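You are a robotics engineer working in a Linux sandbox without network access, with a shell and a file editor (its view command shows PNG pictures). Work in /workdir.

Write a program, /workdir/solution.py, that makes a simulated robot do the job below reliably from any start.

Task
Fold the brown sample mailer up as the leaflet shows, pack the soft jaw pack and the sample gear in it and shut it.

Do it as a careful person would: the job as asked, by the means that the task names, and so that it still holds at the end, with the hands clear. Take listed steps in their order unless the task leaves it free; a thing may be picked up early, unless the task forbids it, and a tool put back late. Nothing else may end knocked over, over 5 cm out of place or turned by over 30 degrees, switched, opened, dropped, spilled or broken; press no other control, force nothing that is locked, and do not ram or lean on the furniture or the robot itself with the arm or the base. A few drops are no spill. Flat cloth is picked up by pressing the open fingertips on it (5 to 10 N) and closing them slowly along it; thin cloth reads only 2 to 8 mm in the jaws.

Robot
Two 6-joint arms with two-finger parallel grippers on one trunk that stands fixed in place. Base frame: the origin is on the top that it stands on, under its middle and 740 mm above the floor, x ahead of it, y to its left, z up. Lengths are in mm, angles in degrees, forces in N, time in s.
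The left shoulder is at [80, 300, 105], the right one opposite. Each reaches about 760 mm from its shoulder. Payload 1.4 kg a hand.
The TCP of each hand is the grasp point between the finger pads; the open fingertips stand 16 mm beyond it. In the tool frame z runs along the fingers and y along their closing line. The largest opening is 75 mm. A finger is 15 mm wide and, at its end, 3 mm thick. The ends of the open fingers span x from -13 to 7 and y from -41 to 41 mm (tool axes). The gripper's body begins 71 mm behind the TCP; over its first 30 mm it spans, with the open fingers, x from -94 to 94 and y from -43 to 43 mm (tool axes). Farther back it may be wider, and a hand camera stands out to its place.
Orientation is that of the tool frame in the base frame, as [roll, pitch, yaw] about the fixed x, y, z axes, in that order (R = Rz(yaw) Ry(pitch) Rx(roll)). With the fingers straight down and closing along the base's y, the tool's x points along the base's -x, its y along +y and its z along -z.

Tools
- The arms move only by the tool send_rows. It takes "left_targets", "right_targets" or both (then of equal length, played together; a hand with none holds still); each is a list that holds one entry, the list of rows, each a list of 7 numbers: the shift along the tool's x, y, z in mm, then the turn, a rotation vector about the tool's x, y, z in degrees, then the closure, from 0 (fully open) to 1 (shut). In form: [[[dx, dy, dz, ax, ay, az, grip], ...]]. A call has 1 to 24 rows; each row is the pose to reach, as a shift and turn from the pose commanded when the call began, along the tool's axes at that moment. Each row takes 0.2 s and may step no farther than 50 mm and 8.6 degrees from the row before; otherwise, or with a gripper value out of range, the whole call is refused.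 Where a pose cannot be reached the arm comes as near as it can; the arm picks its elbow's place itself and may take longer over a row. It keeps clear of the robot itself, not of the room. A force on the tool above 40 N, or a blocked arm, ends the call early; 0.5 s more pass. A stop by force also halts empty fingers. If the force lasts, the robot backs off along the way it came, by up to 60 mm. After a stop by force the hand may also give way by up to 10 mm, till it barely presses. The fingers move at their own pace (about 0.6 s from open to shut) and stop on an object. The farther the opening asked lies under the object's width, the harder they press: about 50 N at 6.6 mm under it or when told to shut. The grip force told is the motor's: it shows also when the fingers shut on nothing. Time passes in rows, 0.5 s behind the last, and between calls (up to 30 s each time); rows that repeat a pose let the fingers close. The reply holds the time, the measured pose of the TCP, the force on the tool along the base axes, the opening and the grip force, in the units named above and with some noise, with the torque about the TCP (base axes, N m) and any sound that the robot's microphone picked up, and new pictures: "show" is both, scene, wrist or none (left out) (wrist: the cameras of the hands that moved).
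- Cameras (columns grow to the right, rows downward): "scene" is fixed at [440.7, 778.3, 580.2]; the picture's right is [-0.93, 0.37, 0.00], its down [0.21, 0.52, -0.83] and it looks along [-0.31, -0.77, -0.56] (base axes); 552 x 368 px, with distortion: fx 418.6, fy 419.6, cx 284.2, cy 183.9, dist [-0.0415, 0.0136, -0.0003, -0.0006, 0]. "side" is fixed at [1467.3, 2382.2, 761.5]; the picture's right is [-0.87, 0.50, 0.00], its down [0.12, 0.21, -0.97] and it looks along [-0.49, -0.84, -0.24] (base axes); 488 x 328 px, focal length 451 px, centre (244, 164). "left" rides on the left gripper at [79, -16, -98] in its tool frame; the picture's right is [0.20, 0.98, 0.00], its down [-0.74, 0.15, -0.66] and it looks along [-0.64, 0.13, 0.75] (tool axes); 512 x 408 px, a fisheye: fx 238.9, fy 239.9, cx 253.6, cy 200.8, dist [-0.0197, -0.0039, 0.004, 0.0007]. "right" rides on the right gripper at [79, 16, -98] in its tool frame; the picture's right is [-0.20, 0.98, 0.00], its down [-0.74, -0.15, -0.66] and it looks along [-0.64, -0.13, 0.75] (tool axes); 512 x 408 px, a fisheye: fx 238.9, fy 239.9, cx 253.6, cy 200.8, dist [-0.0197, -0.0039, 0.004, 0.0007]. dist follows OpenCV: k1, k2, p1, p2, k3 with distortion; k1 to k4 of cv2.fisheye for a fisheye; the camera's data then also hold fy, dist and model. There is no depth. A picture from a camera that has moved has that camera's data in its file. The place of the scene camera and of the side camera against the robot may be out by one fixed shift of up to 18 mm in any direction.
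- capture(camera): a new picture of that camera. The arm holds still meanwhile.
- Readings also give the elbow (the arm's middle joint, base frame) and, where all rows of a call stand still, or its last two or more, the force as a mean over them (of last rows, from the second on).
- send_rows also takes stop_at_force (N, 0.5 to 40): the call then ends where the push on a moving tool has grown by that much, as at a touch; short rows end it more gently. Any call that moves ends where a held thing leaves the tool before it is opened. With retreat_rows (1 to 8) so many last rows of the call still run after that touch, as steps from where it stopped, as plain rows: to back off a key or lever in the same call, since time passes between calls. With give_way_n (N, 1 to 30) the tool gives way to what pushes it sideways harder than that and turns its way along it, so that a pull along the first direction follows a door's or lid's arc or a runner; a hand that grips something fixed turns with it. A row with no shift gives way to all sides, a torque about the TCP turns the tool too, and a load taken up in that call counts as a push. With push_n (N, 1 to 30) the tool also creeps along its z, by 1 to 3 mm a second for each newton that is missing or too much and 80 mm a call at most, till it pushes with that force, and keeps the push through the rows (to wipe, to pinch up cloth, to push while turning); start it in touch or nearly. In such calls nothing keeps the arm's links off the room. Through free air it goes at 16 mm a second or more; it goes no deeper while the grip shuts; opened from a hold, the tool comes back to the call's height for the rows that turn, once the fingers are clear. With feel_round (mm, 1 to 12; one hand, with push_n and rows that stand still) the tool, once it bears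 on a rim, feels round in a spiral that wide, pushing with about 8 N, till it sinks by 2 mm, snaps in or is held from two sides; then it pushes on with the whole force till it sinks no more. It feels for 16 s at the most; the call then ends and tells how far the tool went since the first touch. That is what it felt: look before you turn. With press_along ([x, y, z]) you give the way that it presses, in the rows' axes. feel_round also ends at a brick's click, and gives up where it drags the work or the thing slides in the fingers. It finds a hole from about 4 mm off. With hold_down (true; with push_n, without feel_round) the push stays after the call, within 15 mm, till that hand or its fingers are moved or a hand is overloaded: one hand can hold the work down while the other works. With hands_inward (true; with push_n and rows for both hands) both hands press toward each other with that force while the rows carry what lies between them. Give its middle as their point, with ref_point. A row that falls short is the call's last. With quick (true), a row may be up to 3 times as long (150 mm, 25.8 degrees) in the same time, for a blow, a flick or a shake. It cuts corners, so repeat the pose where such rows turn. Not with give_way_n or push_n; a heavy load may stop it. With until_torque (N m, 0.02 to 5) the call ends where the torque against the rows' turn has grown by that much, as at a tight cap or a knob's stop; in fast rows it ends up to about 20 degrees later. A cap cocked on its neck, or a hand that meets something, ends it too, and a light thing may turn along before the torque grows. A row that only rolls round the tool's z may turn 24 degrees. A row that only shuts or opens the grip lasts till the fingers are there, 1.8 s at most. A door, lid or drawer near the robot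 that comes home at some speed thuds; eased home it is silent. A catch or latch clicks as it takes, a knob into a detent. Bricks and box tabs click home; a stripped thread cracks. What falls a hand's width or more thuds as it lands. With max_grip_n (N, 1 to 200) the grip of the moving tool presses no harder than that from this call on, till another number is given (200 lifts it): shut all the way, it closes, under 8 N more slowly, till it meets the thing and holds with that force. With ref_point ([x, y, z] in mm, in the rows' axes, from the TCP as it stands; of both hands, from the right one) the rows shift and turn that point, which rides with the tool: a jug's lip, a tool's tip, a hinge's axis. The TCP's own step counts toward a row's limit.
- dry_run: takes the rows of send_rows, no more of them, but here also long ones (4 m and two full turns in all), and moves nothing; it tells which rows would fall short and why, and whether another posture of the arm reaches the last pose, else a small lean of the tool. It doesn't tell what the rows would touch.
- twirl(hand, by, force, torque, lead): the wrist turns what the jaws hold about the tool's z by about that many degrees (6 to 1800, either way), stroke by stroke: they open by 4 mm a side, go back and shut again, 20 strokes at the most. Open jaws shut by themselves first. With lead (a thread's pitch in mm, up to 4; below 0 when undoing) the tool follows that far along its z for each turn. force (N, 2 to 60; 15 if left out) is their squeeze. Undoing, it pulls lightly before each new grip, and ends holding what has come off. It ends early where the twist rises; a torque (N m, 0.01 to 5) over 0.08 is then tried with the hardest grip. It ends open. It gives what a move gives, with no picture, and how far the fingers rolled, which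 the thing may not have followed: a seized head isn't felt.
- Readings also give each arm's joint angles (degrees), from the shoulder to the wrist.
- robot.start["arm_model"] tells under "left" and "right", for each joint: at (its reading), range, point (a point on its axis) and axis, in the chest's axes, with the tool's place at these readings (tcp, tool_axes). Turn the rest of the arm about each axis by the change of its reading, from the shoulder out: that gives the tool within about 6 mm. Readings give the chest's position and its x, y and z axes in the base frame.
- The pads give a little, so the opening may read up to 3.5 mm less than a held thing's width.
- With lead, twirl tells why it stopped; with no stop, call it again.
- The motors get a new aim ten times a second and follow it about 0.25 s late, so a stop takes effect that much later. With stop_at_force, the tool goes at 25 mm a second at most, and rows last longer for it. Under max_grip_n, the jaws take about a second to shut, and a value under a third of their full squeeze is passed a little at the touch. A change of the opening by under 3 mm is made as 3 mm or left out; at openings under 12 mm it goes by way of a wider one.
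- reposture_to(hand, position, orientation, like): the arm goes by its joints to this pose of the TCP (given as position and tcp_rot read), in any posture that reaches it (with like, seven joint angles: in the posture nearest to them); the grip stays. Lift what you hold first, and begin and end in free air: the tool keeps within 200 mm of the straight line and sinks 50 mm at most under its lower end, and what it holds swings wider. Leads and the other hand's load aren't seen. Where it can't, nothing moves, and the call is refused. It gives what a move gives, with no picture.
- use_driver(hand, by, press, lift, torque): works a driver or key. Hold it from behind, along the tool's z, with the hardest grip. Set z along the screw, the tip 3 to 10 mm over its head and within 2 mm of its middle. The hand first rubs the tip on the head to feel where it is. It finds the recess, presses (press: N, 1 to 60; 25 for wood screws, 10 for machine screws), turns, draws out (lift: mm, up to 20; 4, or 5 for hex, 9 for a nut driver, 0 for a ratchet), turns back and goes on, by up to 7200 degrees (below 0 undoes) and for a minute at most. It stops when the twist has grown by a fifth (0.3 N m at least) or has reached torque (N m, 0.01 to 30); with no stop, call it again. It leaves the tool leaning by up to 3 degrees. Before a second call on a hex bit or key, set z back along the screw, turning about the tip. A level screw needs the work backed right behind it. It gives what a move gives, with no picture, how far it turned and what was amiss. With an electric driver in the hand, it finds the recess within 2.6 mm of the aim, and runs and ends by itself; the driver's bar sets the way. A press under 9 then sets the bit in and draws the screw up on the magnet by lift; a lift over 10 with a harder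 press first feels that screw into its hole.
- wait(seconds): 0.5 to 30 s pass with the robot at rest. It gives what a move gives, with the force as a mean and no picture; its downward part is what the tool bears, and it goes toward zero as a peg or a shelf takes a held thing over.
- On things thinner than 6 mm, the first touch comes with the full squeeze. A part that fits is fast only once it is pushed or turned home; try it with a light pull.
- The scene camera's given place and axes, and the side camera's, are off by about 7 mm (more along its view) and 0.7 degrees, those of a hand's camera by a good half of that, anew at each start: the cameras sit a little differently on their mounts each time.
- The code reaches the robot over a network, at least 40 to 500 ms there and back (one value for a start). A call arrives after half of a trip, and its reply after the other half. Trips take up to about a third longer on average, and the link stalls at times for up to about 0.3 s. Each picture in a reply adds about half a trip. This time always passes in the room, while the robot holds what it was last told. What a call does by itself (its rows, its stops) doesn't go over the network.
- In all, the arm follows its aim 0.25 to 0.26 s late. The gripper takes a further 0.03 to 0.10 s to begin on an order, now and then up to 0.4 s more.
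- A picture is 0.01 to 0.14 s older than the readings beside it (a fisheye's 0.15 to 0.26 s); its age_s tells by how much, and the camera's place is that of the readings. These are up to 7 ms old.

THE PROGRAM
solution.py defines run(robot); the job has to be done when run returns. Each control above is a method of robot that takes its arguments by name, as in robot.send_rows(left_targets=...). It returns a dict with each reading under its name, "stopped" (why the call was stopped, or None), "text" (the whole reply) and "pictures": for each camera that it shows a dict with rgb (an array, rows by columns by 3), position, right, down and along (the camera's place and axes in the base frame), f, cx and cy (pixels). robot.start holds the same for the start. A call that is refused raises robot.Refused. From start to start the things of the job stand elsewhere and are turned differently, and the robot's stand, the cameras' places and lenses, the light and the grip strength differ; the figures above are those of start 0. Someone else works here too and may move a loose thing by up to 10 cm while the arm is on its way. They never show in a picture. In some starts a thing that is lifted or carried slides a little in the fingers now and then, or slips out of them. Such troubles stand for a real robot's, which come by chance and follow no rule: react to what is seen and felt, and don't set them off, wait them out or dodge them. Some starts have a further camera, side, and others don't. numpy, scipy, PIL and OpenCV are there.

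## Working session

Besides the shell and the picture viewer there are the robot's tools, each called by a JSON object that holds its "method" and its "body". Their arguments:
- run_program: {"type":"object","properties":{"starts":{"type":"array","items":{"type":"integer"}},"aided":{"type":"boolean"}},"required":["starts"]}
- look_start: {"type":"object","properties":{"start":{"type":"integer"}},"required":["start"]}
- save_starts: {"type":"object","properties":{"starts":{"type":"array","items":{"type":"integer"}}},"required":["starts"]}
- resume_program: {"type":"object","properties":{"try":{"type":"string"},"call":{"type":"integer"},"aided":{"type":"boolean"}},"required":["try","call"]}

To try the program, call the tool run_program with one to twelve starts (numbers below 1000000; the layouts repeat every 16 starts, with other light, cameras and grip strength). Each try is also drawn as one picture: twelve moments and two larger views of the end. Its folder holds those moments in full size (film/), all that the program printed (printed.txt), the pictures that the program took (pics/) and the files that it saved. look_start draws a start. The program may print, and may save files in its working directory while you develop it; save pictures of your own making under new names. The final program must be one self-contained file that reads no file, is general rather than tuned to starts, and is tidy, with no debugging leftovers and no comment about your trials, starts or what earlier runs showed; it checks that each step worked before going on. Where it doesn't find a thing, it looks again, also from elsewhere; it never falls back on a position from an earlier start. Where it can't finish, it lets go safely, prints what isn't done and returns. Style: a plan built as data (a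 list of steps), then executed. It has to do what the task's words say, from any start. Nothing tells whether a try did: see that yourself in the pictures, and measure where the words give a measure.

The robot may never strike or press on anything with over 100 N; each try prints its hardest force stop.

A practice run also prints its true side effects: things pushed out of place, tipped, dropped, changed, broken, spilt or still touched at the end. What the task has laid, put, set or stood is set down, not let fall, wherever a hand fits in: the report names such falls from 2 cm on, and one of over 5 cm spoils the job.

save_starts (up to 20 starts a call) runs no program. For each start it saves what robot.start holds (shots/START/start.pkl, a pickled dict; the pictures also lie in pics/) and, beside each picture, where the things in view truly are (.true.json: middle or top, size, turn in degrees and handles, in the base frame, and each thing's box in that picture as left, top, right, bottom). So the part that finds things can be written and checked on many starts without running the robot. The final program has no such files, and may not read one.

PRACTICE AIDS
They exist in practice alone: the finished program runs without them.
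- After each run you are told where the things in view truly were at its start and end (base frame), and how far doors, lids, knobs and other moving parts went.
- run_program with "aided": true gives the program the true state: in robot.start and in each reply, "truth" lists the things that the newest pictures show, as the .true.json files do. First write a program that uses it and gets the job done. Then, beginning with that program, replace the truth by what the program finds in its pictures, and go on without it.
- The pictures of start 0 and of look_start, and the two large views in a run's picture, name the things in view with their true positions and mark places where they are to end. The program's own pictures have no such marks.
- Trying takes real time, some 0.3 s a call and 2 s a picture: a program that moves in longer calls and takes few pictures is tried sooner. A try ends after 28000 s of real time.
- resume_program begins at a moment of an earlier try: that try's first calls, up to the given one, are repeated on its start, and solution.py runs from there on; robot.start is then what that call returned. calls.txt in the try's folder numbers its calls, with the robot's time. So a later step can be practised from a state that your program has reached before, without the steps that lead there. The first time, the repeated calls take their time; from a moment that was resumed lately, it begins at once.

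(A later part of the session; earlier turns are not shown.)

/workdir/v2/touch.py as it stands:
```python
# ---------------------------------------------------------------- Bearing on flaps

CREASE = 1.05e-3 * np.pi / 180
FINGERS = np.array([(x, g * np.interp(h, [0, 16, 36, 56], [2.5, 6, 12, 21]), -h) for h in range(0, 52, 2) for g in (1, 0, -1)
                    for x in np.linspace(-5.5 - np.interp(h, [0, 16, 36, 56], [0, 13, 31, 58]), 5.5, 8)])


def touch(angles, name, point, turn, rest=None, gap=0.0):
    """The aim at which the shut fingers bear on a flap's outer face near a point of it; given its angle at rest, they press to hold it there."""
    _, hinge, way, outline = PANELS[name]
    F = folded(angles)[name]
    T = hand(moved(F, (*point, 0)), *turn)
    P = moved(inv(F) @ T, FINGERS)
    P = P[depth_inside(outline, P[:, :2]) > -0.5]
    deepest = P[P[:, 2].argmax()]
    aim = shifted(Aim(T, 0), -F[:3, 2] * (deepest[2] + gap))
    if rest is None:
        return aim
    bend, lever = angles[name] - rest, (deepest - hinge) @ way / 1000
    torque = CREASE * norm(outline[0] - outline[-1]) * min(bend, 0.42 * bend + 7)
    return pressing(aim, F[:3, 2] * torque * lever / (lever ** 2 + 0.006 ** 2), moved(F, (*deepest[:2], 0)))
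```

```bash
cd /workdir && cat v2/ops2.py v2/plan.py
```

```text
# ---------------------------------------------------------------- Steps: the things to pack

SEARCH = [((290, 365, 125), 75, 5, 15), ((230, 200, 110), 60, 0, 0), ((380, 350, 110), 90, 0, 10), ((250, 400, 110), 50, 5, 10), ((280, 150, 130), 85, 15, 10)]


def find(rig, thing):
    """Seeks a thing on the table, first on the side where it was last seen; gives the picture that shows it."""
    sides = sorted(SIDES, key=lambda s: -SIGN[s] * rig.things.get(thing, (0, 1 if thing is PACK else -1))[1])
    for watch in SEARCH:
        for s in sides:
            park(rig, OTHER[s])
            go_watch(rig, s, *watch)
            view = rig.picture(s)
            merit, place = find_thing(view, thing, (230, 220 * SIGN[s]), 260)
            if merit > 0.78:
                rig.things[thing] = place
                return view
    raise Trouble(f"the {thing.name} is not to be found")


def over(rig, place, z, lean, width):
    return rig.on_table(hand((*place[:2], z), place[2], lean), width)


def glide(rig, a, b, lean):
    """From one place to another, just clear of the table."""
    return [over(rig, place, 13, lean, 0) for place in np.linspace(a, b, 8)]


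def best_grip(rig, thing, lean, goal):
    """How to take a thing and glide it to the place that goal(hand, yaw) gives: how easy it is, the hand, and the hand's place and yaw."""
    x, y, yaw = rig.things[thing]
    ways = [(s, np.array([x, y, wrapped(yaw + turn)])) for s in SIDES for turn in thing.turns]
    ways = [(rig.ease(s, [over(rig, at, z, lean, 75) for z in (6, 70)] + glide(rig, at, goal(s, at[2]), lean), card=True), s, at) for s, at in ways]
    return max(ways, key=lambda way: min(way[0], 14) - abs(way[2][2]) / 40 + SIGN[way[1]] * y / 100)


def take(rig, thing, s, at, lean):
    """Looks at the thing from above, and takes it; gives the hand's place and yaw."""
    def seen(within):
        merit, place = find_thing(rig.picture(s), thing, at, 130)
        if merit > 0.6:
            rig.things[thing] = place
            turn = wrapped(2 * (place[2] - at[2])) / 2 if thing is PACK else 0
            rig.note(f"{thing.name[-4:]} {merit:.2f} {place[:2] - at[:2]}")  #D
            if norm(place[:2] - at[:2]) < within and abs(turn) < 15:
                return np.r_[place[:2], at[2] + turn]
        raise Trouble(f"the {thing.name} is not where it was")

    park(rig, OTHER[s])
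    rig.travel(s, over(rig, at, 70, lean, 75), max_grip_n=25)
    at = seen(22)
    rig.move({s: [over(rig, at, 35, lean, 75)]}, 15)
    at = (at + seen(12)) / 2
    rig.move({s: [over(rig, at, 6, lean, 75)]}, 12)
    rig.shut(s)
    rig.held[s] = thing
    convey(rig, s, [over(rig, at, 13, lean, 0)], 7)
    del rig.things[thing]
    return at


def convey(rig, s, aims, mm):
    rig.move({s: aims}, mm)
    if abs(rig.opening(s) + 1 - rig.held[s].size[1]) > 6:
        raise Trouble(f"the {rig.held.pop(s).name} is not in the fingers")


def put_down(rig, s, aim, up=50):
    """Sets what is held down with a light press, and draws the opened fingers away."""
    free = aim._replace(width=rig.held[s].size[1] + 12)
    convey(rig, s, [aim, pressing(aim, -3 * Z), pressing(aim, -3 * Z)], 6)
    del rig.held[s]
    rig.move({s: [raised(free, 1)] * 3 + [backed(free, 30), raised(free, up)]}, 15)


def swept(rig, points):
    """How near the blank comes to each point while it is turned round."""
    places = np.vstack([rig.belief.place(), stations(rig.belief.place(), SIDEWAYS), stations(SIDEWAYS, FACING)])
    return cKDTree(np.vstack([moved(place_at(*place), EDGE_PLACE)[:, :2] for place in places])).query(points)[0]


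def footprint(thing, place):
    return moved(place_at(*place), [(x * k, y * k, 0) for x, y in thing.outline for k in (0.35, 1)])[:, :2]


def set_aside(rig, thing, view):
    """Moves a thing to a bare spot beside the mailer's way, from where it is easy to pack."""
    g = np.sign(rig.things[thing][1])
    spots = np.array([(x, g * y) for x in range(280, 321, 10) for y in range(300, 391, 10)], float)
    cost = (200 * litter(view, spots, 46, footprint(thing, rig.things[thing])) + np.maximum(thing.size[0] / 2 + 40 - swept(rig, spots), 0)
            + norm(spots - (295, 320 * g), axis=1) / 12)

    def goal(s, yaw):
        return np.r_[spots[cost.argmin()], 0 if thing is PACK else np.clip(yaw, -70, 70)]

    (_, s, at), lean = max(((best_grip(rig, thing, lean, goal), lean) for lean in (0, -15, 15, -28, 28)), key=lambda way: min(way[0][0], 8))
    at = take(rig, thing, s, at, lean)
    place = goal(s, at[2])
    rig.note(f"aside {place}")  #D
    convey(rig, s, glide(rig, at, place, lean), 18)
    put_down(rig, s, over(rig, place, 6, lean, 0))
    rig.things[thing] = place


def clear_away(rig, thing):
    """Sees to it that a thing lies out of the way of the turning blank and of the hands."""
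    for _ in range(3):
        view = find(rig, thing)
        if swept(rig, footprint(thing, rig.things[thing])).min() > 32:
            return True
        set_aside(rig, thing, view)
    return False


def packed(rig, thing):
    """Looks into the box: whether the thing lies on its bottom."""
    for s in sorted(SIDES, key=lambda s: norm(rig.tips(s)[:2, 3])):
        park(rig, OTHER[s])
        rig.travel(s, Aim(hand((-5, -30 * SIGN[s], 110), 180, 22), 75))
        view = rig.picture(s)
        rig.study(view)
        merit, place = find_thing(view, thing, rig.belief.place(), 100, CARD)
        rig.note(f"inside {merit:.2f}")  #D
        if merit > 0.45 and (abs(moved(inv(rig.belief.mailer()), (*place[:2], 0))[:2]) < (45, 75)).all():
            rig.inside[thing] = moved(inv(rig.belief.mailer()), (*place[:2], 0))[1]
            return True
    return False


def pack(rig, thing):
    lean = 28
    if rig.attempt and packed(rig, thing):
        return True

    def beside(s, yaw=None):
        x, y, turn = rig.belief.place()
        return np.array([max(x, 290), y + 225 * SIGN[s], wrapped(turn + 180)])

    for _ in range(3):
        view = find(rig, thing)
        ease, s, at = best_grip(rig, thing, lean, beside)
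        if ease > 2:
            break
        set_aside(rig, thing, view)
    x, y = (-3, 30) if thing is PACK else (-6, 32)
    y *= -np.sign(sum(rig.inside.values())) or -SIGN[s]

    def inside(z, shift=0):
        return Aim(hand((x + shift, y, z), 180, lean), 0)

    park(rig, OTHER[s])
    approach(rig, s, inside(115)._replace(width=75))
    at = take(rig, thing, s, at, lean)
    convey(rig, s, glide(rig, at, beside(s), lean) + [over(rig, beside(s), 88, lean, 0), inside(88)], 25)
    for shift in (0, 7, -7, 13, -13):
        convey(rig, s, [inside(85, shift), inside(56, shift), inside(56, shift)], 12)
        rig.note(f"z{rig.tips(s)[2, 3]:.0f} w{rig.opening(s)}")  #D
        if rig.tips(s)[2, 3] < 61:
            convey(rig, s, [inside(18, shift)], 14)
            put_down(rig, s, inside(8, shift), 100)
            return packed(rig, thing)
    raise Trouble(f"the {thing.name} does not go into the box")


# ---------------------------------------------------------------- Steps: the lid


def lid_frame(angle):
    """On the lid's crease, with z along the lid and x towards its inner side."""
    return pose(rot(Y, angle), (-57, 0, 63))


def inspect(rig, name, s):
    """The angle of a fold of the lid, seen from close beside the box, first by this hand."""
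    for s, *where in [(s, (10, -140, 120), 172, 10, -40), (OTHER[s], (10, -140, 120), 172, 10, -40), (s, (40, -135, 115), 160, 18, -32)]:
        rig.travel(s, mirrored(Aim(hand(*where), 0), SIGN[s]))
        if rig.look(s) and name not in rig.belief.unsure():
            break
    return fold_angle(rig, name)


def hold_lid(rig, g):
    """The hand that isn't on side g takes the lid by its top and presses the box down through it."""
    s = worker(-g)

    def grasp(lid, width=0, down=0, ahead=0):
        F = lid_frame(lid)
        T = pose(rot(Y, -8), moved(F, (ahead, -50, 98))) @ hand((0, 0, 0), 90, 52)
        return mirrored(pressing(Aim(T, width), -down * F[:3, 2]), g)

    approach(rig, s, backed(grasp(fold_angle(rig, "lid"), 50, ahead=3), 70), max_grip_n=50)
    grip_card(rig, s, grasp(rig.belief.angles()["lid"], 50, ahead=3), "the lid")
    rig.move({s: [grasp(-10), grasp(-10, 0, 6)]})
    rig.belief.expect("lid", -10, 3)
    rig.belief.shake(2, 1)


def fold_wing(rig, g):
    """Bends a wing round until it lies almost flat on the lid, so that it springs back no farther than square."""
    s, F, name = worker(g), lid_frame(-10), side_part(g, "wing")

    def push(angle, width=70, bearing=True, radius=32):
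        way = np.array([np.sin(np.radians(angle)), np.cos(np.radians(angle)), 0])
        p = (0, 87, 70) + radius * way
        aim = Aim(F @ hand(p, np.interp(angle, [45, 135], [250, 264]), 63) @ pose(p=(0, -width / 2, 0)), width)
        force = F[:3, :3] @ np.cross(way, Z) * np.interp(angle, [0, 135], [0.3, 3.3]) * bearing
        return mirrored(pressing(aim, force, moved(F, p)), g)

    rest = inspect(rig, name, s) if name in rig.belief.unsure() else rig.belief.angles()[name]
    park(rig, s)
    hold_lid(rig, g)
    behind, free = push(max(rest - 35, -45), 50 if rest < 45 else 70, False, 44), push(80, 70, False)
    approach(rig, s, shifted(behind, (0, 70 * g, 20)), max_grip_n=50)
    rig.belief.expect(name, 90, 7)
    rig.move({s: [shifted(behind, (0, 40 * g, 0)), behind]})
    rig.move({s: [push(a) for a in np.linspace(rest - 10, 135, 9)] + [push(140, 45), push(148, 30, False)] + [push(155, 17 - 3 * rig.attempt, False)] * 2}, 10)
    rig.wait(4)
    rig.spy(s, "wing held")  #D
    rig.move({s: [push(135, 45, False), push(110, 70, False), free, shifted(free, (0, 50 * g, 10))]}, 15)
    release(rig, OTHER[s], 50)
    rig.belief.expect("lid", -18, 6)
    rig.belief.shake(3, 2)
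    return inspect(rig, name, s) > 85


def hold_side(rig, g):
    """The hand that isn't on side g presses on the top of its side wall."""
    s, holder = worker(-g), mirrored(Aim(hand((-10, -93.5, 65), 172, 10, -40), 0), g)
    park(rig, OTHER[s])
    approach(rig, s, backed(holder, 70))
    hold(rig, s, holder, 18)
    rig.note(f"holder {rig.tips(s)[:3, 3]}")  #D
    if rig.tips(s)[2, 3] < 54:
        raise Trouble(f"the {s} hand has slid off the side wall")


def bend_tuck(rig, g):
    s = worker(g)

    def grasp(lid, tuck, width=0, torque=0):
        F = lid_frame(lid) @ pose(rot(Y, tuck), (0, 0, 109.5))
        return mirrored(Aim(F @ hand((0, 12, 24), 270, 45), width, np.array([(0, 0, 0), (0, torque, 0)])), g)

    def around():
        return grasp(rig.belief.angles()["lid"] - 4, min(rig.belief.angles()["tuck"] + 18, 60), 50)

    fold_angle(rig, "tuck")
    hold_side(rig, g)
    approach(rig, s, shifted(around(), (0, 105 * g, 0)), max_grip_n=40)
    grip_card(rig, s, around(), "the tuck flap")
    rig.belief.expect("tuck", 60, 7)
    rig.belief.expect("lid", -20, 6)
    rig.move({s: [grasp(-25, 50, 0, 0.1), grasp(-30, 80, 0, 0.15), grasp(-32, 108, 0, 0.2)]})
    rig.wait(4)
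    rig.spy(s, "bent")  #D
    rig.move({s: [grasp(-28, 85), grasp(-24, 65)]})
    release(rig, s, 40)
    let_go(rig, OTHER[s])
    rig.belief.shake(2, 1)
    return inspect(rig, "tuck", OTHER[s]) > 50


# Shutting: the angles of lid and tuck flap, how far up the lid the rear fingertip bears, the hand's tilt, the opening, and the push on each.
SHUT = np.array([(-20, 61, 92, -2, 70, 0, 0), (10, 61, 94, -8, 75, 0.8, 0), (44, 61, 94, -12, 75, 1.3, 0), (46, 61, 86, -9, 56, 1.4, 0),
                 (48, 88, 84, 10, 45, 0.6, 2.4), (52, 111, 84, 30, 36, 1.8, 4.1), (62, 111, 84, 39, 36.5, 2, 4.1), (69, 106, 84, 42, 38.5, 1.8, 3.5),
                 (74, 100, 86, 30, 60, 3, 0), (88, 90, 92, 5, 70, 4, 0), (90, 90, 92, 5, 70, 12, 0)])


def shut_lid(rig, g):
    """One finger lowers the lid while the other bends the tuck flap in, so that it passes inside the front wall."""
    s, rest = worker(g), fold_angle(rig, "lid")

    def push(u, gap=0.0):
        lid, tuck, up, tilt, width, on_lid, on_tuck = row_at(SHUT, u)
        F = lid_frame(max(rest, lid) if u >= 1 else np.interp(u, [0, 1], [rest, max(rest, lid)]))
        p = moved(F, (-1.5 - gap, np.interp(u, [1, 2], [45, 5]), up))
        T = pose(rot(Y, tilt), p) @ hand((width / 2, 0, 3), 270, np.interp(u, [1, 2], [55, 35]))
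        return mirrored(pressing(Aim(T, width), on_lid * spoke(-lid) + on_tuck * spoke(-lid - tuck)), g)

    hold_side(rig, g)
    approach(rig, s, shifted(push(0, 15), (0, 85 * g, 0)), max_grip_n=20)
    rig.belief.expect("lid", 70, 15)
    rig.move({s: [push(0, 15)]})
    rig.move({s: [push(u) for u in np.linspace(0, 5, 16)[1:]]}, 12)
    trim = push(5).T[:3, 3] - rig.tips(s)[:3, 3]
    rig.spy(s, "shut5")  #D
    rig.move({s: [shifted(push(u), trim) for u in np.linspace(5, 7, 7)[1:]]}, 12)
    rig.spy(s, "shut7")  #D
    rig.move({s: [shifted(push(u), trim) for u in np.linspace(7, 10, 10)[1:]]}, 12)
    rig.wait(4)
    let_go(rig, s, 60)
    let_go(rig, OTHER[s])
    rig.belief.expect("lid", 88, 15)
    rig.belief.expect("tuck", 88, 3)
    rig.belief.shake(3, 2)
    park(rig, s)
    rig.wait(5)
    shut = inspect(rig, "lid", OTHER[s]) > 86
    if not shut:
        rig.belief.expect("tuck", 65, 12)
    park(rig, *SIDES)
    return shut
# ---------------------------------------------------------------- The plan

# action gives whether it has worked. place: where the mailer has to lie for it.
Step = namedtuple("Step", "what action args place tries", defaults=[(), None, 4])

PLAN = [
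    Step("find the mailer", find_mailer, tries=2),
    Step("make room on the side of the soft jaw pack", clear_away, (PACK,), tries=6),
    Step("make room on the side of the sample gear", clear_away, (GEAR,), tries=6),
    Step("lift the front wall", lift_front, tries=7),
    Step("stand the front wall up", raise_front),
    Step("lift the tuck flap", lift_tuck, (), SIDEWAYS, 7),
    Step("stand the back wall up", raise_back, (), SIDEWAYS),
    Step("lift the edge of the first side", lift_side, (-1,), FACING, 7),
    Step("lift the edge of the second side", lift_side, (1,), FACING, 7),
    Step("fold in the ears of the second side", fold_ears, (1,), FACING),
    Step("fold in the ears of the first side", fold_ears, (-1,), FACING),
    Step("roll in the first side", roll_side, (-1,), FACING),
    Step("roll in the second side", roll_side, (1,), FACING),
    Step("pack the soft jaw pack", pack, (PACK,), FACING, 6),
    Step("pack the sample gear", pack, (GEAR,), FACING, 6),
    Step("fold in the first wing", fold_wing, (1,), FACING),
    Step("fold in the second wing", fold_wing, (-1,), FACING),
    Step("bend the tuck flap", bend_tuck, (1,), FACING),
    Step("shut the lid", shut_lid, (1,), FACING),
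]


def free_hands(rig):
    """Sets down what is held, opens the fingers a little and draws them back."""
    for s in sorted(SIDES, key=lambda s: rig.load[s].any()):
        try:
            here = Aim(rig.tips(s), rig.width[s])
            if s in rig.held and rig.opening(s) > 30:
                rig.move({s: [shifted(here, ((0, 185 * -SIGN[s], here.T[2, 3]) - here.T[:3, 3]) * (here.T[2, 3] > 50))]})
                put_down(rig, s, raised(rig.aim(s), 7 - here.T[2, 3]))
            elif norm(here.T[:3, 3] * (1, 1, 2)) < 330 or here.T[2, 3] < 60:
                free = here._replace(width=min(rig.opening(s) + 20, 75))
                rig.move({s: [here, free, free, backed(free, 50)]}, 12)
        except Trouble:
            pass
        rig.held.pop(s, None)


def carry_out(rig, step):
    """Tries a step until it has worked; after a trouble the hands let go and the mailer is sought again."""
    lost = False
    for rig.attempt in range(step.tries):
        try:
            if lost:
                free_hands(rig)
                rig.belief.loosen(rig.belief.unsure(), 25)
                if step.action is not find_mailer:
                    locate(rig)
            lost = False
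            if step.place:
                bring(rig, step.place)
            if step.action(rig, *step.args):
                return True
            print(f"  failed {rig.n}", rig.status())  #D
        except Trouble as trouble:
            print(f"Could not {step.what} yet: {trouble}.")
            print(f"  {rig.n}", rig.status())  #D
            lost = True
        rig.tries = getattr(rig, "tries", 0) + 1  #D
        if rig.attempt + 1 >= (4 if step.tries > 4 else 2) and os.path.exists("/workdir/impatient"): break  #D
    return False


def run(robot):
    rig = Rig(robot)
    for k, step in enumerate(PLAN):
        if k < getattr(rig, "next", 0): continue  #D
        rig.next, rig.tag = k, step.what; rig.mark(k)  #D
        if k and os.path.exists("/workdir/stop.txt") and k >= int(open("/workdir/stop.txt").read()): return  #D
        if not carry_out(rig, step):
            print("Not done: " + "; ".join(later.what for later in PLAN[k:]) + ".")
            free_hands(rig)
            return
        print(f"{k}@{rig.n}", rig.status())  #D
        if os.path.exists("/workdir/probe.py"): exec(open("/workdir/probe.py").read(), dict(globals(), rig=rig, k=k))  #D
    print("The mailer is folded, packed and shut.")
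_run = run  #D
def run(robot):  #D
    try: _run(robot)  #D
    finally: Rig.save(None)  #D
```

```bash
cd /workdir && cat v2/rig.py v2/belief.py v2/touch.py v2/dbg.py
```

```text
# ---------------------------------------------------------------- Moving and looking

STIFFNESS = np.array([80, 80, 80, 10, 10, 10.0])
FRICTION = np.array([0.2, 0.4, 0.4, 0.3, 0.3, 0.35])
LONGEST_LEAD = 92
GOOD_FIT = 0.5

# In the mailer's frame: the pose of the point between the fingertips, the opening, and the force and the torque (N m) to press with.
Aim = namedtuple("Aim", "T width load", defaults=[np.zeros((2, 3))])


def pressing(aim, force, at=None):
    """The aim with a further force, which acts at a point or else between the fingertips."""
    lever = np.zeros(3) if at is None else np.asarray(at) - aim.T[:3, 3]
    return aim._replace(load=aim.load + [force, np.cross(lever, force) / 1000])


def shifted(aim, by):
    return aim._replace(T=pose(p=by) @ aim.T)


def raised(aim, by):
    return shifted(aim, (0, 0, by))


def backed(aim, by):
    """The aim drawn back along the fingers."""
    return Aim(aim.T @ pose(p=(0, 0, -by)), aim.width)


def mirrored(aim, g):
    """The aim for the mailer's left side (g = 1), or its mirror image for the right side (g = -1)."""
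    S = np.diag([1, g, 1, 1.0])
    return Aim(S @ aim.T @ S, aim.width, aim.load * [(1, g, 1), (g, 1, g)])


class Rig:
    """Moves the fingertips to true places in the mailer's frame, and keeps the belief up to date."""

    def __init__(self, robot):
        self.robot, self.last, self.clicks, self.attempt = robot, dict(robot.start), 0, 0
        self.things, self.held, self.inside = {}, {}, {}
        views = {s: View(robot.start["pictures"][s]) for s in SIDES}
        self.cast = {s: views[s].colour_cast() for s in SIDES}
        self.belief = Belief({s: inv(self.reading(s)) @ views[s].T for s in SIDES})
        self.width = {s: self.opening(s) for s in SIDES}
        self.sent, self.goal, self.load, self.drag = {}, {}, {}, {}
        self.settle()

    def call(self, name, **args):
        try:
            reply = getattr(self.robot, name)(**args)
        except self.robot.Refused as refusal:
            raise Trouble(f"{name} was refused: {refusal}")
        self.last.update(reply)
        self.clicks += sum(line.count("click") for line in reply["text"].split("\n") if line.startswith("heard"))
        return reply

    def reading(self, s):
        return pose(Rotation.from_euler("xyz", self.last[s + "_tcp_rot"], degrees=True).as_matrix(), self.last[s + "_position"])

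    def joints(self, s):
        return ik(s, self.reading(s))

    def opening(self, s):
        return self.last[s + "_gripper_width"]

    def tips(self, s):
        """Where the point between the fingertips is now, in the mailer's frame."""
        return inv(self.belief.mailer()) @ self.belief.tool(s, self.joints(s)) @ TIP

    def aim(self, s):
        """The aim that the hand was last sent to."""
        M = self.belief.mailer()
        return Aim(inv(M) @ self.belief.tool(s, self.goal[s]) @ TIP, self.width[s], self.load[s] @ M[:3, :3])

    def on_table(self, T, width):
        """The aim for a pose that is given in the robot's frame."""
        return Aim(inv(self.belief.mailer()) @ T, width)

    def settle(self):
        """Makes the poses that the arms are in their commanded poses."""
        for s in SIDES:
            self.sent[s], self.goal[s], self.load[s], self.drag[s] = self.reading(s), self.joints(s), np.zeros((2, 3)), np.zeros(6)
            self.call("reposture_to", hand=s, position=list(self.last[s + "_position"]), orientation=list(self.last[s + "_tcp_rot"]))

    def tool(self, T):
        return self.belief.mailer() @ T @ inv(TIP)

    def solve(self, s, T):
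        q = self.belief.joints(s, self.tool(T))
        if not ((LO < q) & (q < HI)).all():
            raise Trouble(f"the {s} hand cannot reach {self.tool(T)[:3, 3].round()}")
        return q

    def ease(self, s, aims, card=False):
        """How easily a hand reaches these aims; with card, the standing card counts too."""
        room = Room(s, [], self.belief.mailer(), self.belief.angles() if card else {})
        return room.ease(np.array([ik(s, self.tool(aim.T)) for aim in aims]), aims[0].width)

    def travel(self, s, aim, **options):
        """Goes to an aim through free air."""
        M, other = self.belief.mailer(), OTHER[s]
        balls = [part[0] for part in arm_balls(other, [ik(other, self.tool(self.tips(other)))], self.opening(other))]
        balls += [(x, y, 0, thing.size[0] / 2 + 4) for thing, (x, y, _) in self.things.items()]
        self.solve(s, aim.T)
        q, widths = Room(s, balls, M, self.belief.angles()).route(ik(s, self.tool(self.aim(s).T)), ik(s, self.tool(aim.T)), (self.width[s], aim.width))
        way = [Aim(inv(M) @ T @ TIP, aim.width + 6 * np.trunc((width - aim.width) / 6)) for T, width in zip(fk(s, q), widths)]
        self.move({s: way[:0:-2][::-1] + [aim]}, 48, 12, **options)

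    def move(self, paths, mm=25, deg=6, **options):
        """Plays a list of aims for each hand, in step with each other, at so many mm and degrees a row."""
        rows, here = {s: [] for s in paths}, {s: self.aim(s) for s in paths}
        try:
            for k in range(max(map(len, paths.values()))):
                there = {s: path[min(k, len(path) - 1)] for s, path in paths.items()}
                count = int(np.ceil(max(max(*apart(here[s].T, there[s].T) / (mm, deg), norm(here[s].load - there[s].load) / 5, 0.5) for s in paths)))
                for s, (a, b) in ((s, (here[s], there[s])) for s in paths):
                    for t in np.arange(1, count + 1) / count:
                        load = (a.load + (b.load - a.load) * t) @ self.belief.mailer()[:3, :3].T
                        rows[s].append((self.command(s, self.solve(s, between(a.T, b.T, t)), load), b.width))
                here = there
            self.send(rows, **options)
        except Trouble:
            self.settle()
            raise

    def command(self, s, q, load):
        """The pose to command so that the soft joints come to q while the fingertips press with that load."""
        self.drag[s] = np.clip(self.drag[s] + (q - self.goal[s]) / 0.5, -1, 1)
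        self.goal[s], self.load[s] = q, load
        J = jacobian(s, q)
        lead = J.T @ np.r_[load[0] / 1000, load[1]] / STIFFNESS
        lead /= max(1, norm(J[:3] @ lead) / LONGEST_LEAD)
        return fk(s, np.clip(q + np.degrees(lead) + FRICTION * self.drag[s], LO + 0.5, HI - 0.5))

    def send(self, rows, **options):
        """Sends poses with openings, cut into steps and calls that the robot takes."""
        steps, before = {s: [] for s in rows}, dict(self.sent)
        for row in zip(*rows.values()):
            count = 1 + int(max(max(apart(before[s], T) / (48, 8.4)) for s, (T, _) in zip(rows, row)))
            for s, (T, width) in zip(rows, row):
                steps[s] += [(between(before[s], T, t), width) for t in np.arange(1, count + 1) / count]
                before[s] = T
        total = len(steps[next(iter(steps))])
        for k in range(0, total, 24):
            targets = {}
            for s, part in steps.items():
                targets[s + "_targets"] = [[[*difference(self.sent[s], T).tolist(), float(np.clip(1 - width / 75, 0, 1))] for T, width in part[k:k + 24]]]
                self.sent[s], self.width[s] = part[k:k + 24][-1]
            reply = self.call("send_rows", **targets, **options)
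            let_slip = re.match(r"stopped in row (\d+).*left the tool", reply["stopped"] or "")
            if let_slip and not self.held:
                rest = {s: steps.get(s, [(self.sent[s], self.width[s])] * total)[min(k + int(let_slip[1]), total) - 1:] for s in SIDES}
                self.sent = {s: self.reading(s) for s in SIDES}
                return self.send(rest)
            if reply["stopped"] or "out of reach" in reply["text"]:
                raise Trouble(reply["stopped"] or "a pose was out of reach")

    def shut(self, s):
        """Shuts the fingers where they are, and waits until they press."""
        self.send({s: [(self.sent[s], 0)]})
        for _ in range(4):
            if self.last[s + "_grasp_force"] < 8:
                self.wait(0.5)

    def wait(self, seconds):
        self.call("wait", seconds=seconds)

    def picture(self, s):
        """A picture from a hand's camera, with the joints' readings and the camera's true pose."""
        view = View(self.call("capture", camera=s)["pictures"][s], self.cast[s])
        view.side, view.joints, view.opening = s, self.joints(s), self.opening(s)
        view.T = self.belief.mailer() @ self.belief.eye(s, view.joints)
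        for g in (1, -1):
            view.hide((FINGER_CORNERS + (0, self.opening(s) / 2, 0)) * (1, g, 1), self.belief.mount(s))
        return view

    def look(self, s):
        return self.study(self.picture(s))

    def study(self, view):
        """Takes in what a picture shows of the mailer, with the folds that are yet to be sought; False if it doesn't fit."""
        fit = self.belief.fit(view)
        if fit["score"] < 0.8:
            other = self.belief.moved_to(seek_card([view], self.belief.angles(), self.belief.place(), 18, 6))
            if other.fit(view)["score"] > max(fit["score"] + 0.12, GOOD_FIT):
                self.note(f"shifted {other.place() - self.belief.place()} {fit['score']:.2f}")  #D
                self.belief, fit = other, other.fit(view)
        if fit["score"] < GOOD_FIT:
            return False
        belief = self.belief
        (eye, angles), sought = fit["state"], belief.unsure()
        for name, doubt in sought.items():
            if NAMES.index(PANELS[name][0]) in belief.known_panels():
                angle = scan_fold(view, eye, angles, belief.known_panels() + borne_by(name), name, doubt)
                if angle is not None:
                    angles[name] = angle
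                    belief.expect(name, angle, 2)
        belief.accept(fit if sought == belief.unsure() else belief.fit(view))
        return True

    def seek(self, views, mm, deg):
        """Finds the mailer anew, within so many mm and degrees of where it was."""
        before = self.belief
        self.belief = before.moved_to(seek_card(views, before.angles(), before.place(), mm, deg))
        if any([self.study(view) for view in views]):
            return True
        self.belief = before
        return False
# ---------------------------------------------------------------- What is known of the arms and the mailer

FOLDS = NAMES[1:]


def slopes(f, x, h=0.01):
    y = f(x)
    return np.array([(f(x + h * e) - y) / h for e in np.eye(len(x))]).T


class Belief:
    """A Kalman filter over each arm's hidden errors, the mailer's place and the angles of its folds."""

    JOINTS = {"left": slice(0, 6), "right": slice(18, 24)}
    STAND = {"left": slice(6, 12), "right": slice(24, 30)}
    MOUNT = {"left": slice(12, 18), "right": slice(30, 36)}
    PLACE, ANGLES = slice(36, 39), slice(39, None)

    def __init__(self, mounts):
        arm = [1, 0.5, 0.7, 2.5, 1.5, 1.7, 3, 3, 2, 0.2, 0.4, 0.5, 4, 4, 6, 0.4, 0.4, 0.4]
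        self.P = np.diag(np.r_[arm, arm, 10, 10, 3, np.full(len(FOLDS), 0.2)] ** 2)
        self.x = np.zeros(len(self.P))
        for s in SIDES:
            self.x[self.STAND[s]] = (0, 0, -1.5, 0, -0.7, 0)
        self.mounts = mounts

    def mailer(self, x=None):
        return place_at(*(self.x if x is None else x)[self.PLACE])

    def place(self):
        return self.x[self.PLACE].copy()

    def angles(self):
        return dict(zip(FOLDS, self.x[self.ANGLES]))

    def unsure(self):
        """The folds that have yet to be sought in a picture, with their doubts."""
        return {name: doubt for name, doubt in zip(FOLDS, np.sqrt(self.P.diagonal()[self.ANGLES])) if doubt > 5}

    def known_panels(self):
        return list(set(range(len(NAMES))).difference(*map(borne_by, self.unsure())))

    def tool(self, s, q, x=None):
        """Where the tool truly is when the joints read q."""
        x = self.x if x is None else x
        return nudge(np.eye(4), x[self.STAND[s]]) @ fk(s, q + x[self.JOINTS[s]])

    def joints(self, s, T):
        """What the joints read when the tool truly is at T."""
        return ik(s, inv(nudge(np.eye(4), self.x[self.STAND[s]])) @ T) - self.x[self.JOINTS[s]]

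    def mount(self, s, x=None):
        return nudge(self.mounts[s], (self.x if x is None else x)[self.MOUNT[s]])

    def eye(self, s, q, x=None):
        """The hand's camera in the mailer's frame."""
        return inv(self.mailer(x)) @ self.tool(s, q, x) @ self.mount(s, x)

    def measure(self, f, value, doubt):
        H = slopes(f, self.x)
        K = self.P @ H.T @ inv(H @ self.P @ H.T + np.diag(np.full(len(H), doubt) ** 2))
        self.x = self.x + K @ (value - f(self.x))
        self.P = self.P - K @ H @ self.P

    def see_fingertips(self, views):
        """Takes in where most pictures of one hand show its open fingertips; False if too few agree."""
        view, s = views[0], views[0].side
        tips = [(6, k * (view.opening / 2 + 1.2), 15.5) for k in (1, -1)]
        found = np.array([pixels for pixels in (find_fingertips(view, self.mount(s), view.opening) for view in views) if pixels is not None])
        if len(found) < 2:
            return False
        alike = norm(found[:, None] - found, axis=3) < 1.5
        if alike.sum(1).max(0).min() < 2:
            return False
        pixels = [found[alike[alike[..., k].sum(1).argmax(), :, k], k].mean(0) for k in (0, 1)]
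        self.measure(lambda x: view.project(tips, self.mount(s, x)).ravel(), np.ravel(pixels), 0.3)
        return True

    def feel_height(self, s, q, z):
        """Takes in that the fingertips bear on something of a known height."""
        self.measure(lambda x: (self.tool(s, q, x) @ TIP)[2, 3:], z, 1.0)

    def shake(self, mm, deg):
        """The mailer may have slid."""
        self.P[self.PLACE, self.PLACE] += np.diag([mm, mm, deg]) ** 2

    def loosen(self, names, deg):
        """These folds may have changed."""
        for name in names:
            i = self.ANGLES.start + FOLDS.index(name)
            self.P[i, i] = max(self.P[i, i], deg ** 2)

    def assume(self, i, value, doubt):
        self.x[i], self.P[i], self.P[:, i] = value, 0, 0
        self.P[i, i] = doubt ** 2

    def put(self, place, mm, deg):
        for k, doubt in enumerate((mm, mm, deg)):
            self.assume(self.PLACE.start + k, place[k], doubt)

    def moved_to(self, place):
        """A copy of the belief that has the mailer roughly at another place."""
        other = copy.deepcopy(self)
        other.put(place, 12, 4)
        return other

    def expect(self, name, angle, doubt):
        self.assume(self.ANGLES.start + FOLDS.index(name), angle, doubt)

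    def fit(self, view):
        """Fits a picture of the mailer; accept() takes the result in."""
        s, q = view.side, view.joints
        T, angles = self.eye(s, q), self.x[self.ANGLES]
        H = slopes(lambda x: np.r_[difference(T, self.eye(s, q, x)), x[self.ANGLES]], self.x)
        S = H @ self.P @ H.T + np.diag(np.r_[[0.6] * 3, [0.25] * 3, [0.3] * len(FOLDS)] ** 2)
        spread = 1.5 * np.sqrt(np.trace(S[:3, :3])) + 4 * np.sqrt(np.trace(S[3:6, 3:6]))
        reaches = [r for r in (20, 12) if r < 2.5 * spread] + [7, 4, 2.5]

        def state(d):
            return nudge(T, d), dict(zip(FOLDS, angles + d[6:]))

        fit = fit_card(view, state, self.known_panels(), S, reaches)
        K = self.P @ H.T @ inv(S)
        return dict(fit, state=state(fit["x"]), mean=self.x + K @ fit["x"], spread=self.P - K @ (S - fit["cov"]) @ K.T)

    def accept(self, fit):
        self.x, self.P = fit["mean"], fit["spread"]
# ---------------------------------------------------------------- Bearing on flaps

CREASE = 1.05e-3 * np.pi / 180
FINGERS = np.array([(x, g * np.interp(h, [0, 16, 36, 56], [2.5, 6, 12, 21]), -h) for h in range(0, 52, 2) for g in (1, 0, -1)
                    for x in np.linspace(-5.5 - np.interp(h, [0, 16, 36, 56], [0, 13, 31, 58]), 5.5, 8)])


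def touch(angles, name, point, turn, rest=None, gap=0.0):
    """The aim at which the shut fingers bear on a flap's outer face near a point of it; given its angle at rest, they press to hold it there."""
    _, hinge, way, outline = PANELS[name]
    F = folded(angles)[name]
    T = hand(moved(F, (*point, 0)), *turn)
    P = moved(inv(F) @ T, FINGERS)
    P = P[depth_inside(outline, P[:, :2]) > -0.5]
    deepest = P[P[:, 2].argmax()]
    aim = shifted(Aim(T, 0), -F[:3, 2] * (deepest[2] + gap))
    if rest is None:
        return aim
    bend, lever = angles[name] - rest, (deepest - hinge) @ way / 1000
    torque = CREASE * norm(outline[0] - outline[-1]) * min(bend, 0.42 * bend + 7)
    return pressing(aim, F[:3, 2] * torque * lever / (lever ** 2 + 0.006 ** 2), moved(F, (*deepest[:2], 0)))
import pickle, glob, time, os, sys
np.set_printoptions(precision=1, suppress=True, linewidth=200)
LOG, MARKS, TRUE, SWAP = [], {}, {}, {"left": "right", "right": "left"}
VERBOSE = os.path.exists("/workdir/verbose")


def my_name(n):
    n = n.replace("brown sample mailer", "").strip()
    if not n: return "M"
    w = [SWAP.get(x, x) for x in n.split() if x != "wall"]
    if "wing" in w: w = [x for x in w if x != "lid"]
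    if "tuck" in w: w = ["tuck"]
    return " ".join(w)


def short(n):
    return n if " " not in n else "".join(w[0] for w in n.split())


Plain = Rig


class Rig(Plain):
    n, tag, t0 = 0, "", time.time()

    def __init__(self, robot):
        self.fresh, self.notes = {}, []
        if os.path.exists("/workdir/resume.txt"):
            run, name = open("/workdir/resume.txt").read().split()
            state, belief, last = pickle.load(open(glob.glob(f"/workdir/runs/{run}*/marks.pkl")[0], "rb"))[name]
            self.__dict__.update(state); self.robot, self.last = robot, last
            self.things, self.inside = ({globals()[k]: v for k, v in d.items()} for d in (self.things, self.inside))
            if "cast" not in state: self.cast = {s: View(pickle.load(open(f"/workdir/shots/{run.split('start')[1]}/start.pkl", "rb"))["pictures"][s]).colour_cast() for s in SIDES}
            self.belief = Belief.__new__(Belief); self.belief.__dict__.update(belief)
        else:
            Plain.__init__(self, robot)

    def call(self, name, **args):
        self.n += 1
        reply = Plain.call(self, name, **args)
        t = reply.get("truth") or []
        if isinstance(t, dict): t = t.get("things", t)
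        if reply.get("pictures"):
            self.fresh = {my_name(x["name"]): x for x in t}; TRUE.update(self.fresh)
        for l in reply["text"].split("\n"):
            if any(w in l for w in ("stopped", "heard", "out of reach")): self.note(f"{self.n}!{l[:70]}")
        d = {k: v for k, v in reply.items() if k not in ("arm_model", "pictures", "truth")}
        LOG.append(dict(n=self.n, tag=self.tag, name=name, d=d, x=self.belief.x.copy(), P=self.belief.P.copy() if reply.get("pictures") else None, mounts=self.belief.mounts,
                        pics={s: {k: v for k, v in p.items() if k != "rgb"} for s, p in (reply.get("pictures") or {}).items()}, fresh=self.fresh if reply.get("pictures") else {},
                        goal=dict(self.goal), width=dict(self.width), load=dict(self.load), clock=time.time()))
        return reply

    def note(self, text):
        self.notes.append(text)

    def study(self, view):
        ok = Plain.study(self, view)
        f = self.belief.fit(view); LOG[-1].setdefault("fits", []).append((view.side, f["score"], int(f["seen"].sum()), self.belief.x.copy()))
        if not ok or f["score"] < 0.6: self.note(f"{self.n}{view.side[0]}:{f['score']:.2f}/{f['seen'].sum()}")
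        return ok

    def spy(self, s, tag=""):
        """a picture only for the log (does not count as a look)"""
        self.picture(s); told = self.__dict__.setdefault("told", {}); o = []
        for n in FOLDS:
            if n in self.fresh and abs(self.fresh[n]["now"] - told.get(n, 0)) >= 2:
                told[n] = self.fresh[n]["now"]; o.append(f"{short(n)}={told[n]:.0f}")
        T = self.tips(s)[:3, 3]; v = lambda a: ",".join(f"{x:.0f}" for x in a)
        self.note(f"\n   {self.n} {tag} {s[0]}({v(T)}) e({v(T - self.aim(s).T[:3, 3])}) w{self.opening(s)} " + " ".join(o))

    def status(self):
        o, A, U = [], self.belief.angles(), self.belief.unsure(); told = self.__dict__.setdefault("told", {})
        if "M" in TRUE:
            e = self.belief.place() - (*TRUE["M"]["centre"][:2], TRUE["M"]["yaw"] - 90); e[2] = (e[2] + 90) % 180 - 90
            if abs(e).max() > 8 or abs(e[2]) > 2.5 or TRUE["M"]["tilt"]: o.append(f"Merr{e} tilt{TRUE['M']['tilt']}")
        for n in FOLDS:
            v = TRUE[n]["now"] if n in TRUE else A[n]
            wrong = abs(v - A[n]) > 4 or n in U
            if abs(v - told.get(n, 0)) >= 3 or wrong != told.get(n + "?", False):
                told[n], told[n + "?"] = v, wrong; o.append(f"{short(n)}={v:.0f}" + (f"[{A[n]:.0f}{'?' * (n in U)}]" if wrong else ""))
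        o += self.notes; self.notes = []
        return " ".join(o)

    def mark(self, name):
        state = {k: v for k, v in self.__dict__.items() if k not in ("robot", "belief", "last")}
        for key in ("things", "inside"): state[key] = {"PACK" if t is PACK else "GEAR": v for t, v in state[key].items()}
        MARKS[str(name)] = copy.deepcopy((state, self.belief.__dict__, {k: v for k, v in self.last.items() if k != "pictures"}))

    def save(self):
        pickle.dump(LOG, open("log.pkl", "wb")); pickle.dump(MARKS, open("marks.pkl", "wb"))
        print(f"real {time.time() - Rig.t0:.0f}s cpu {time.process_time():.0f}s")
```

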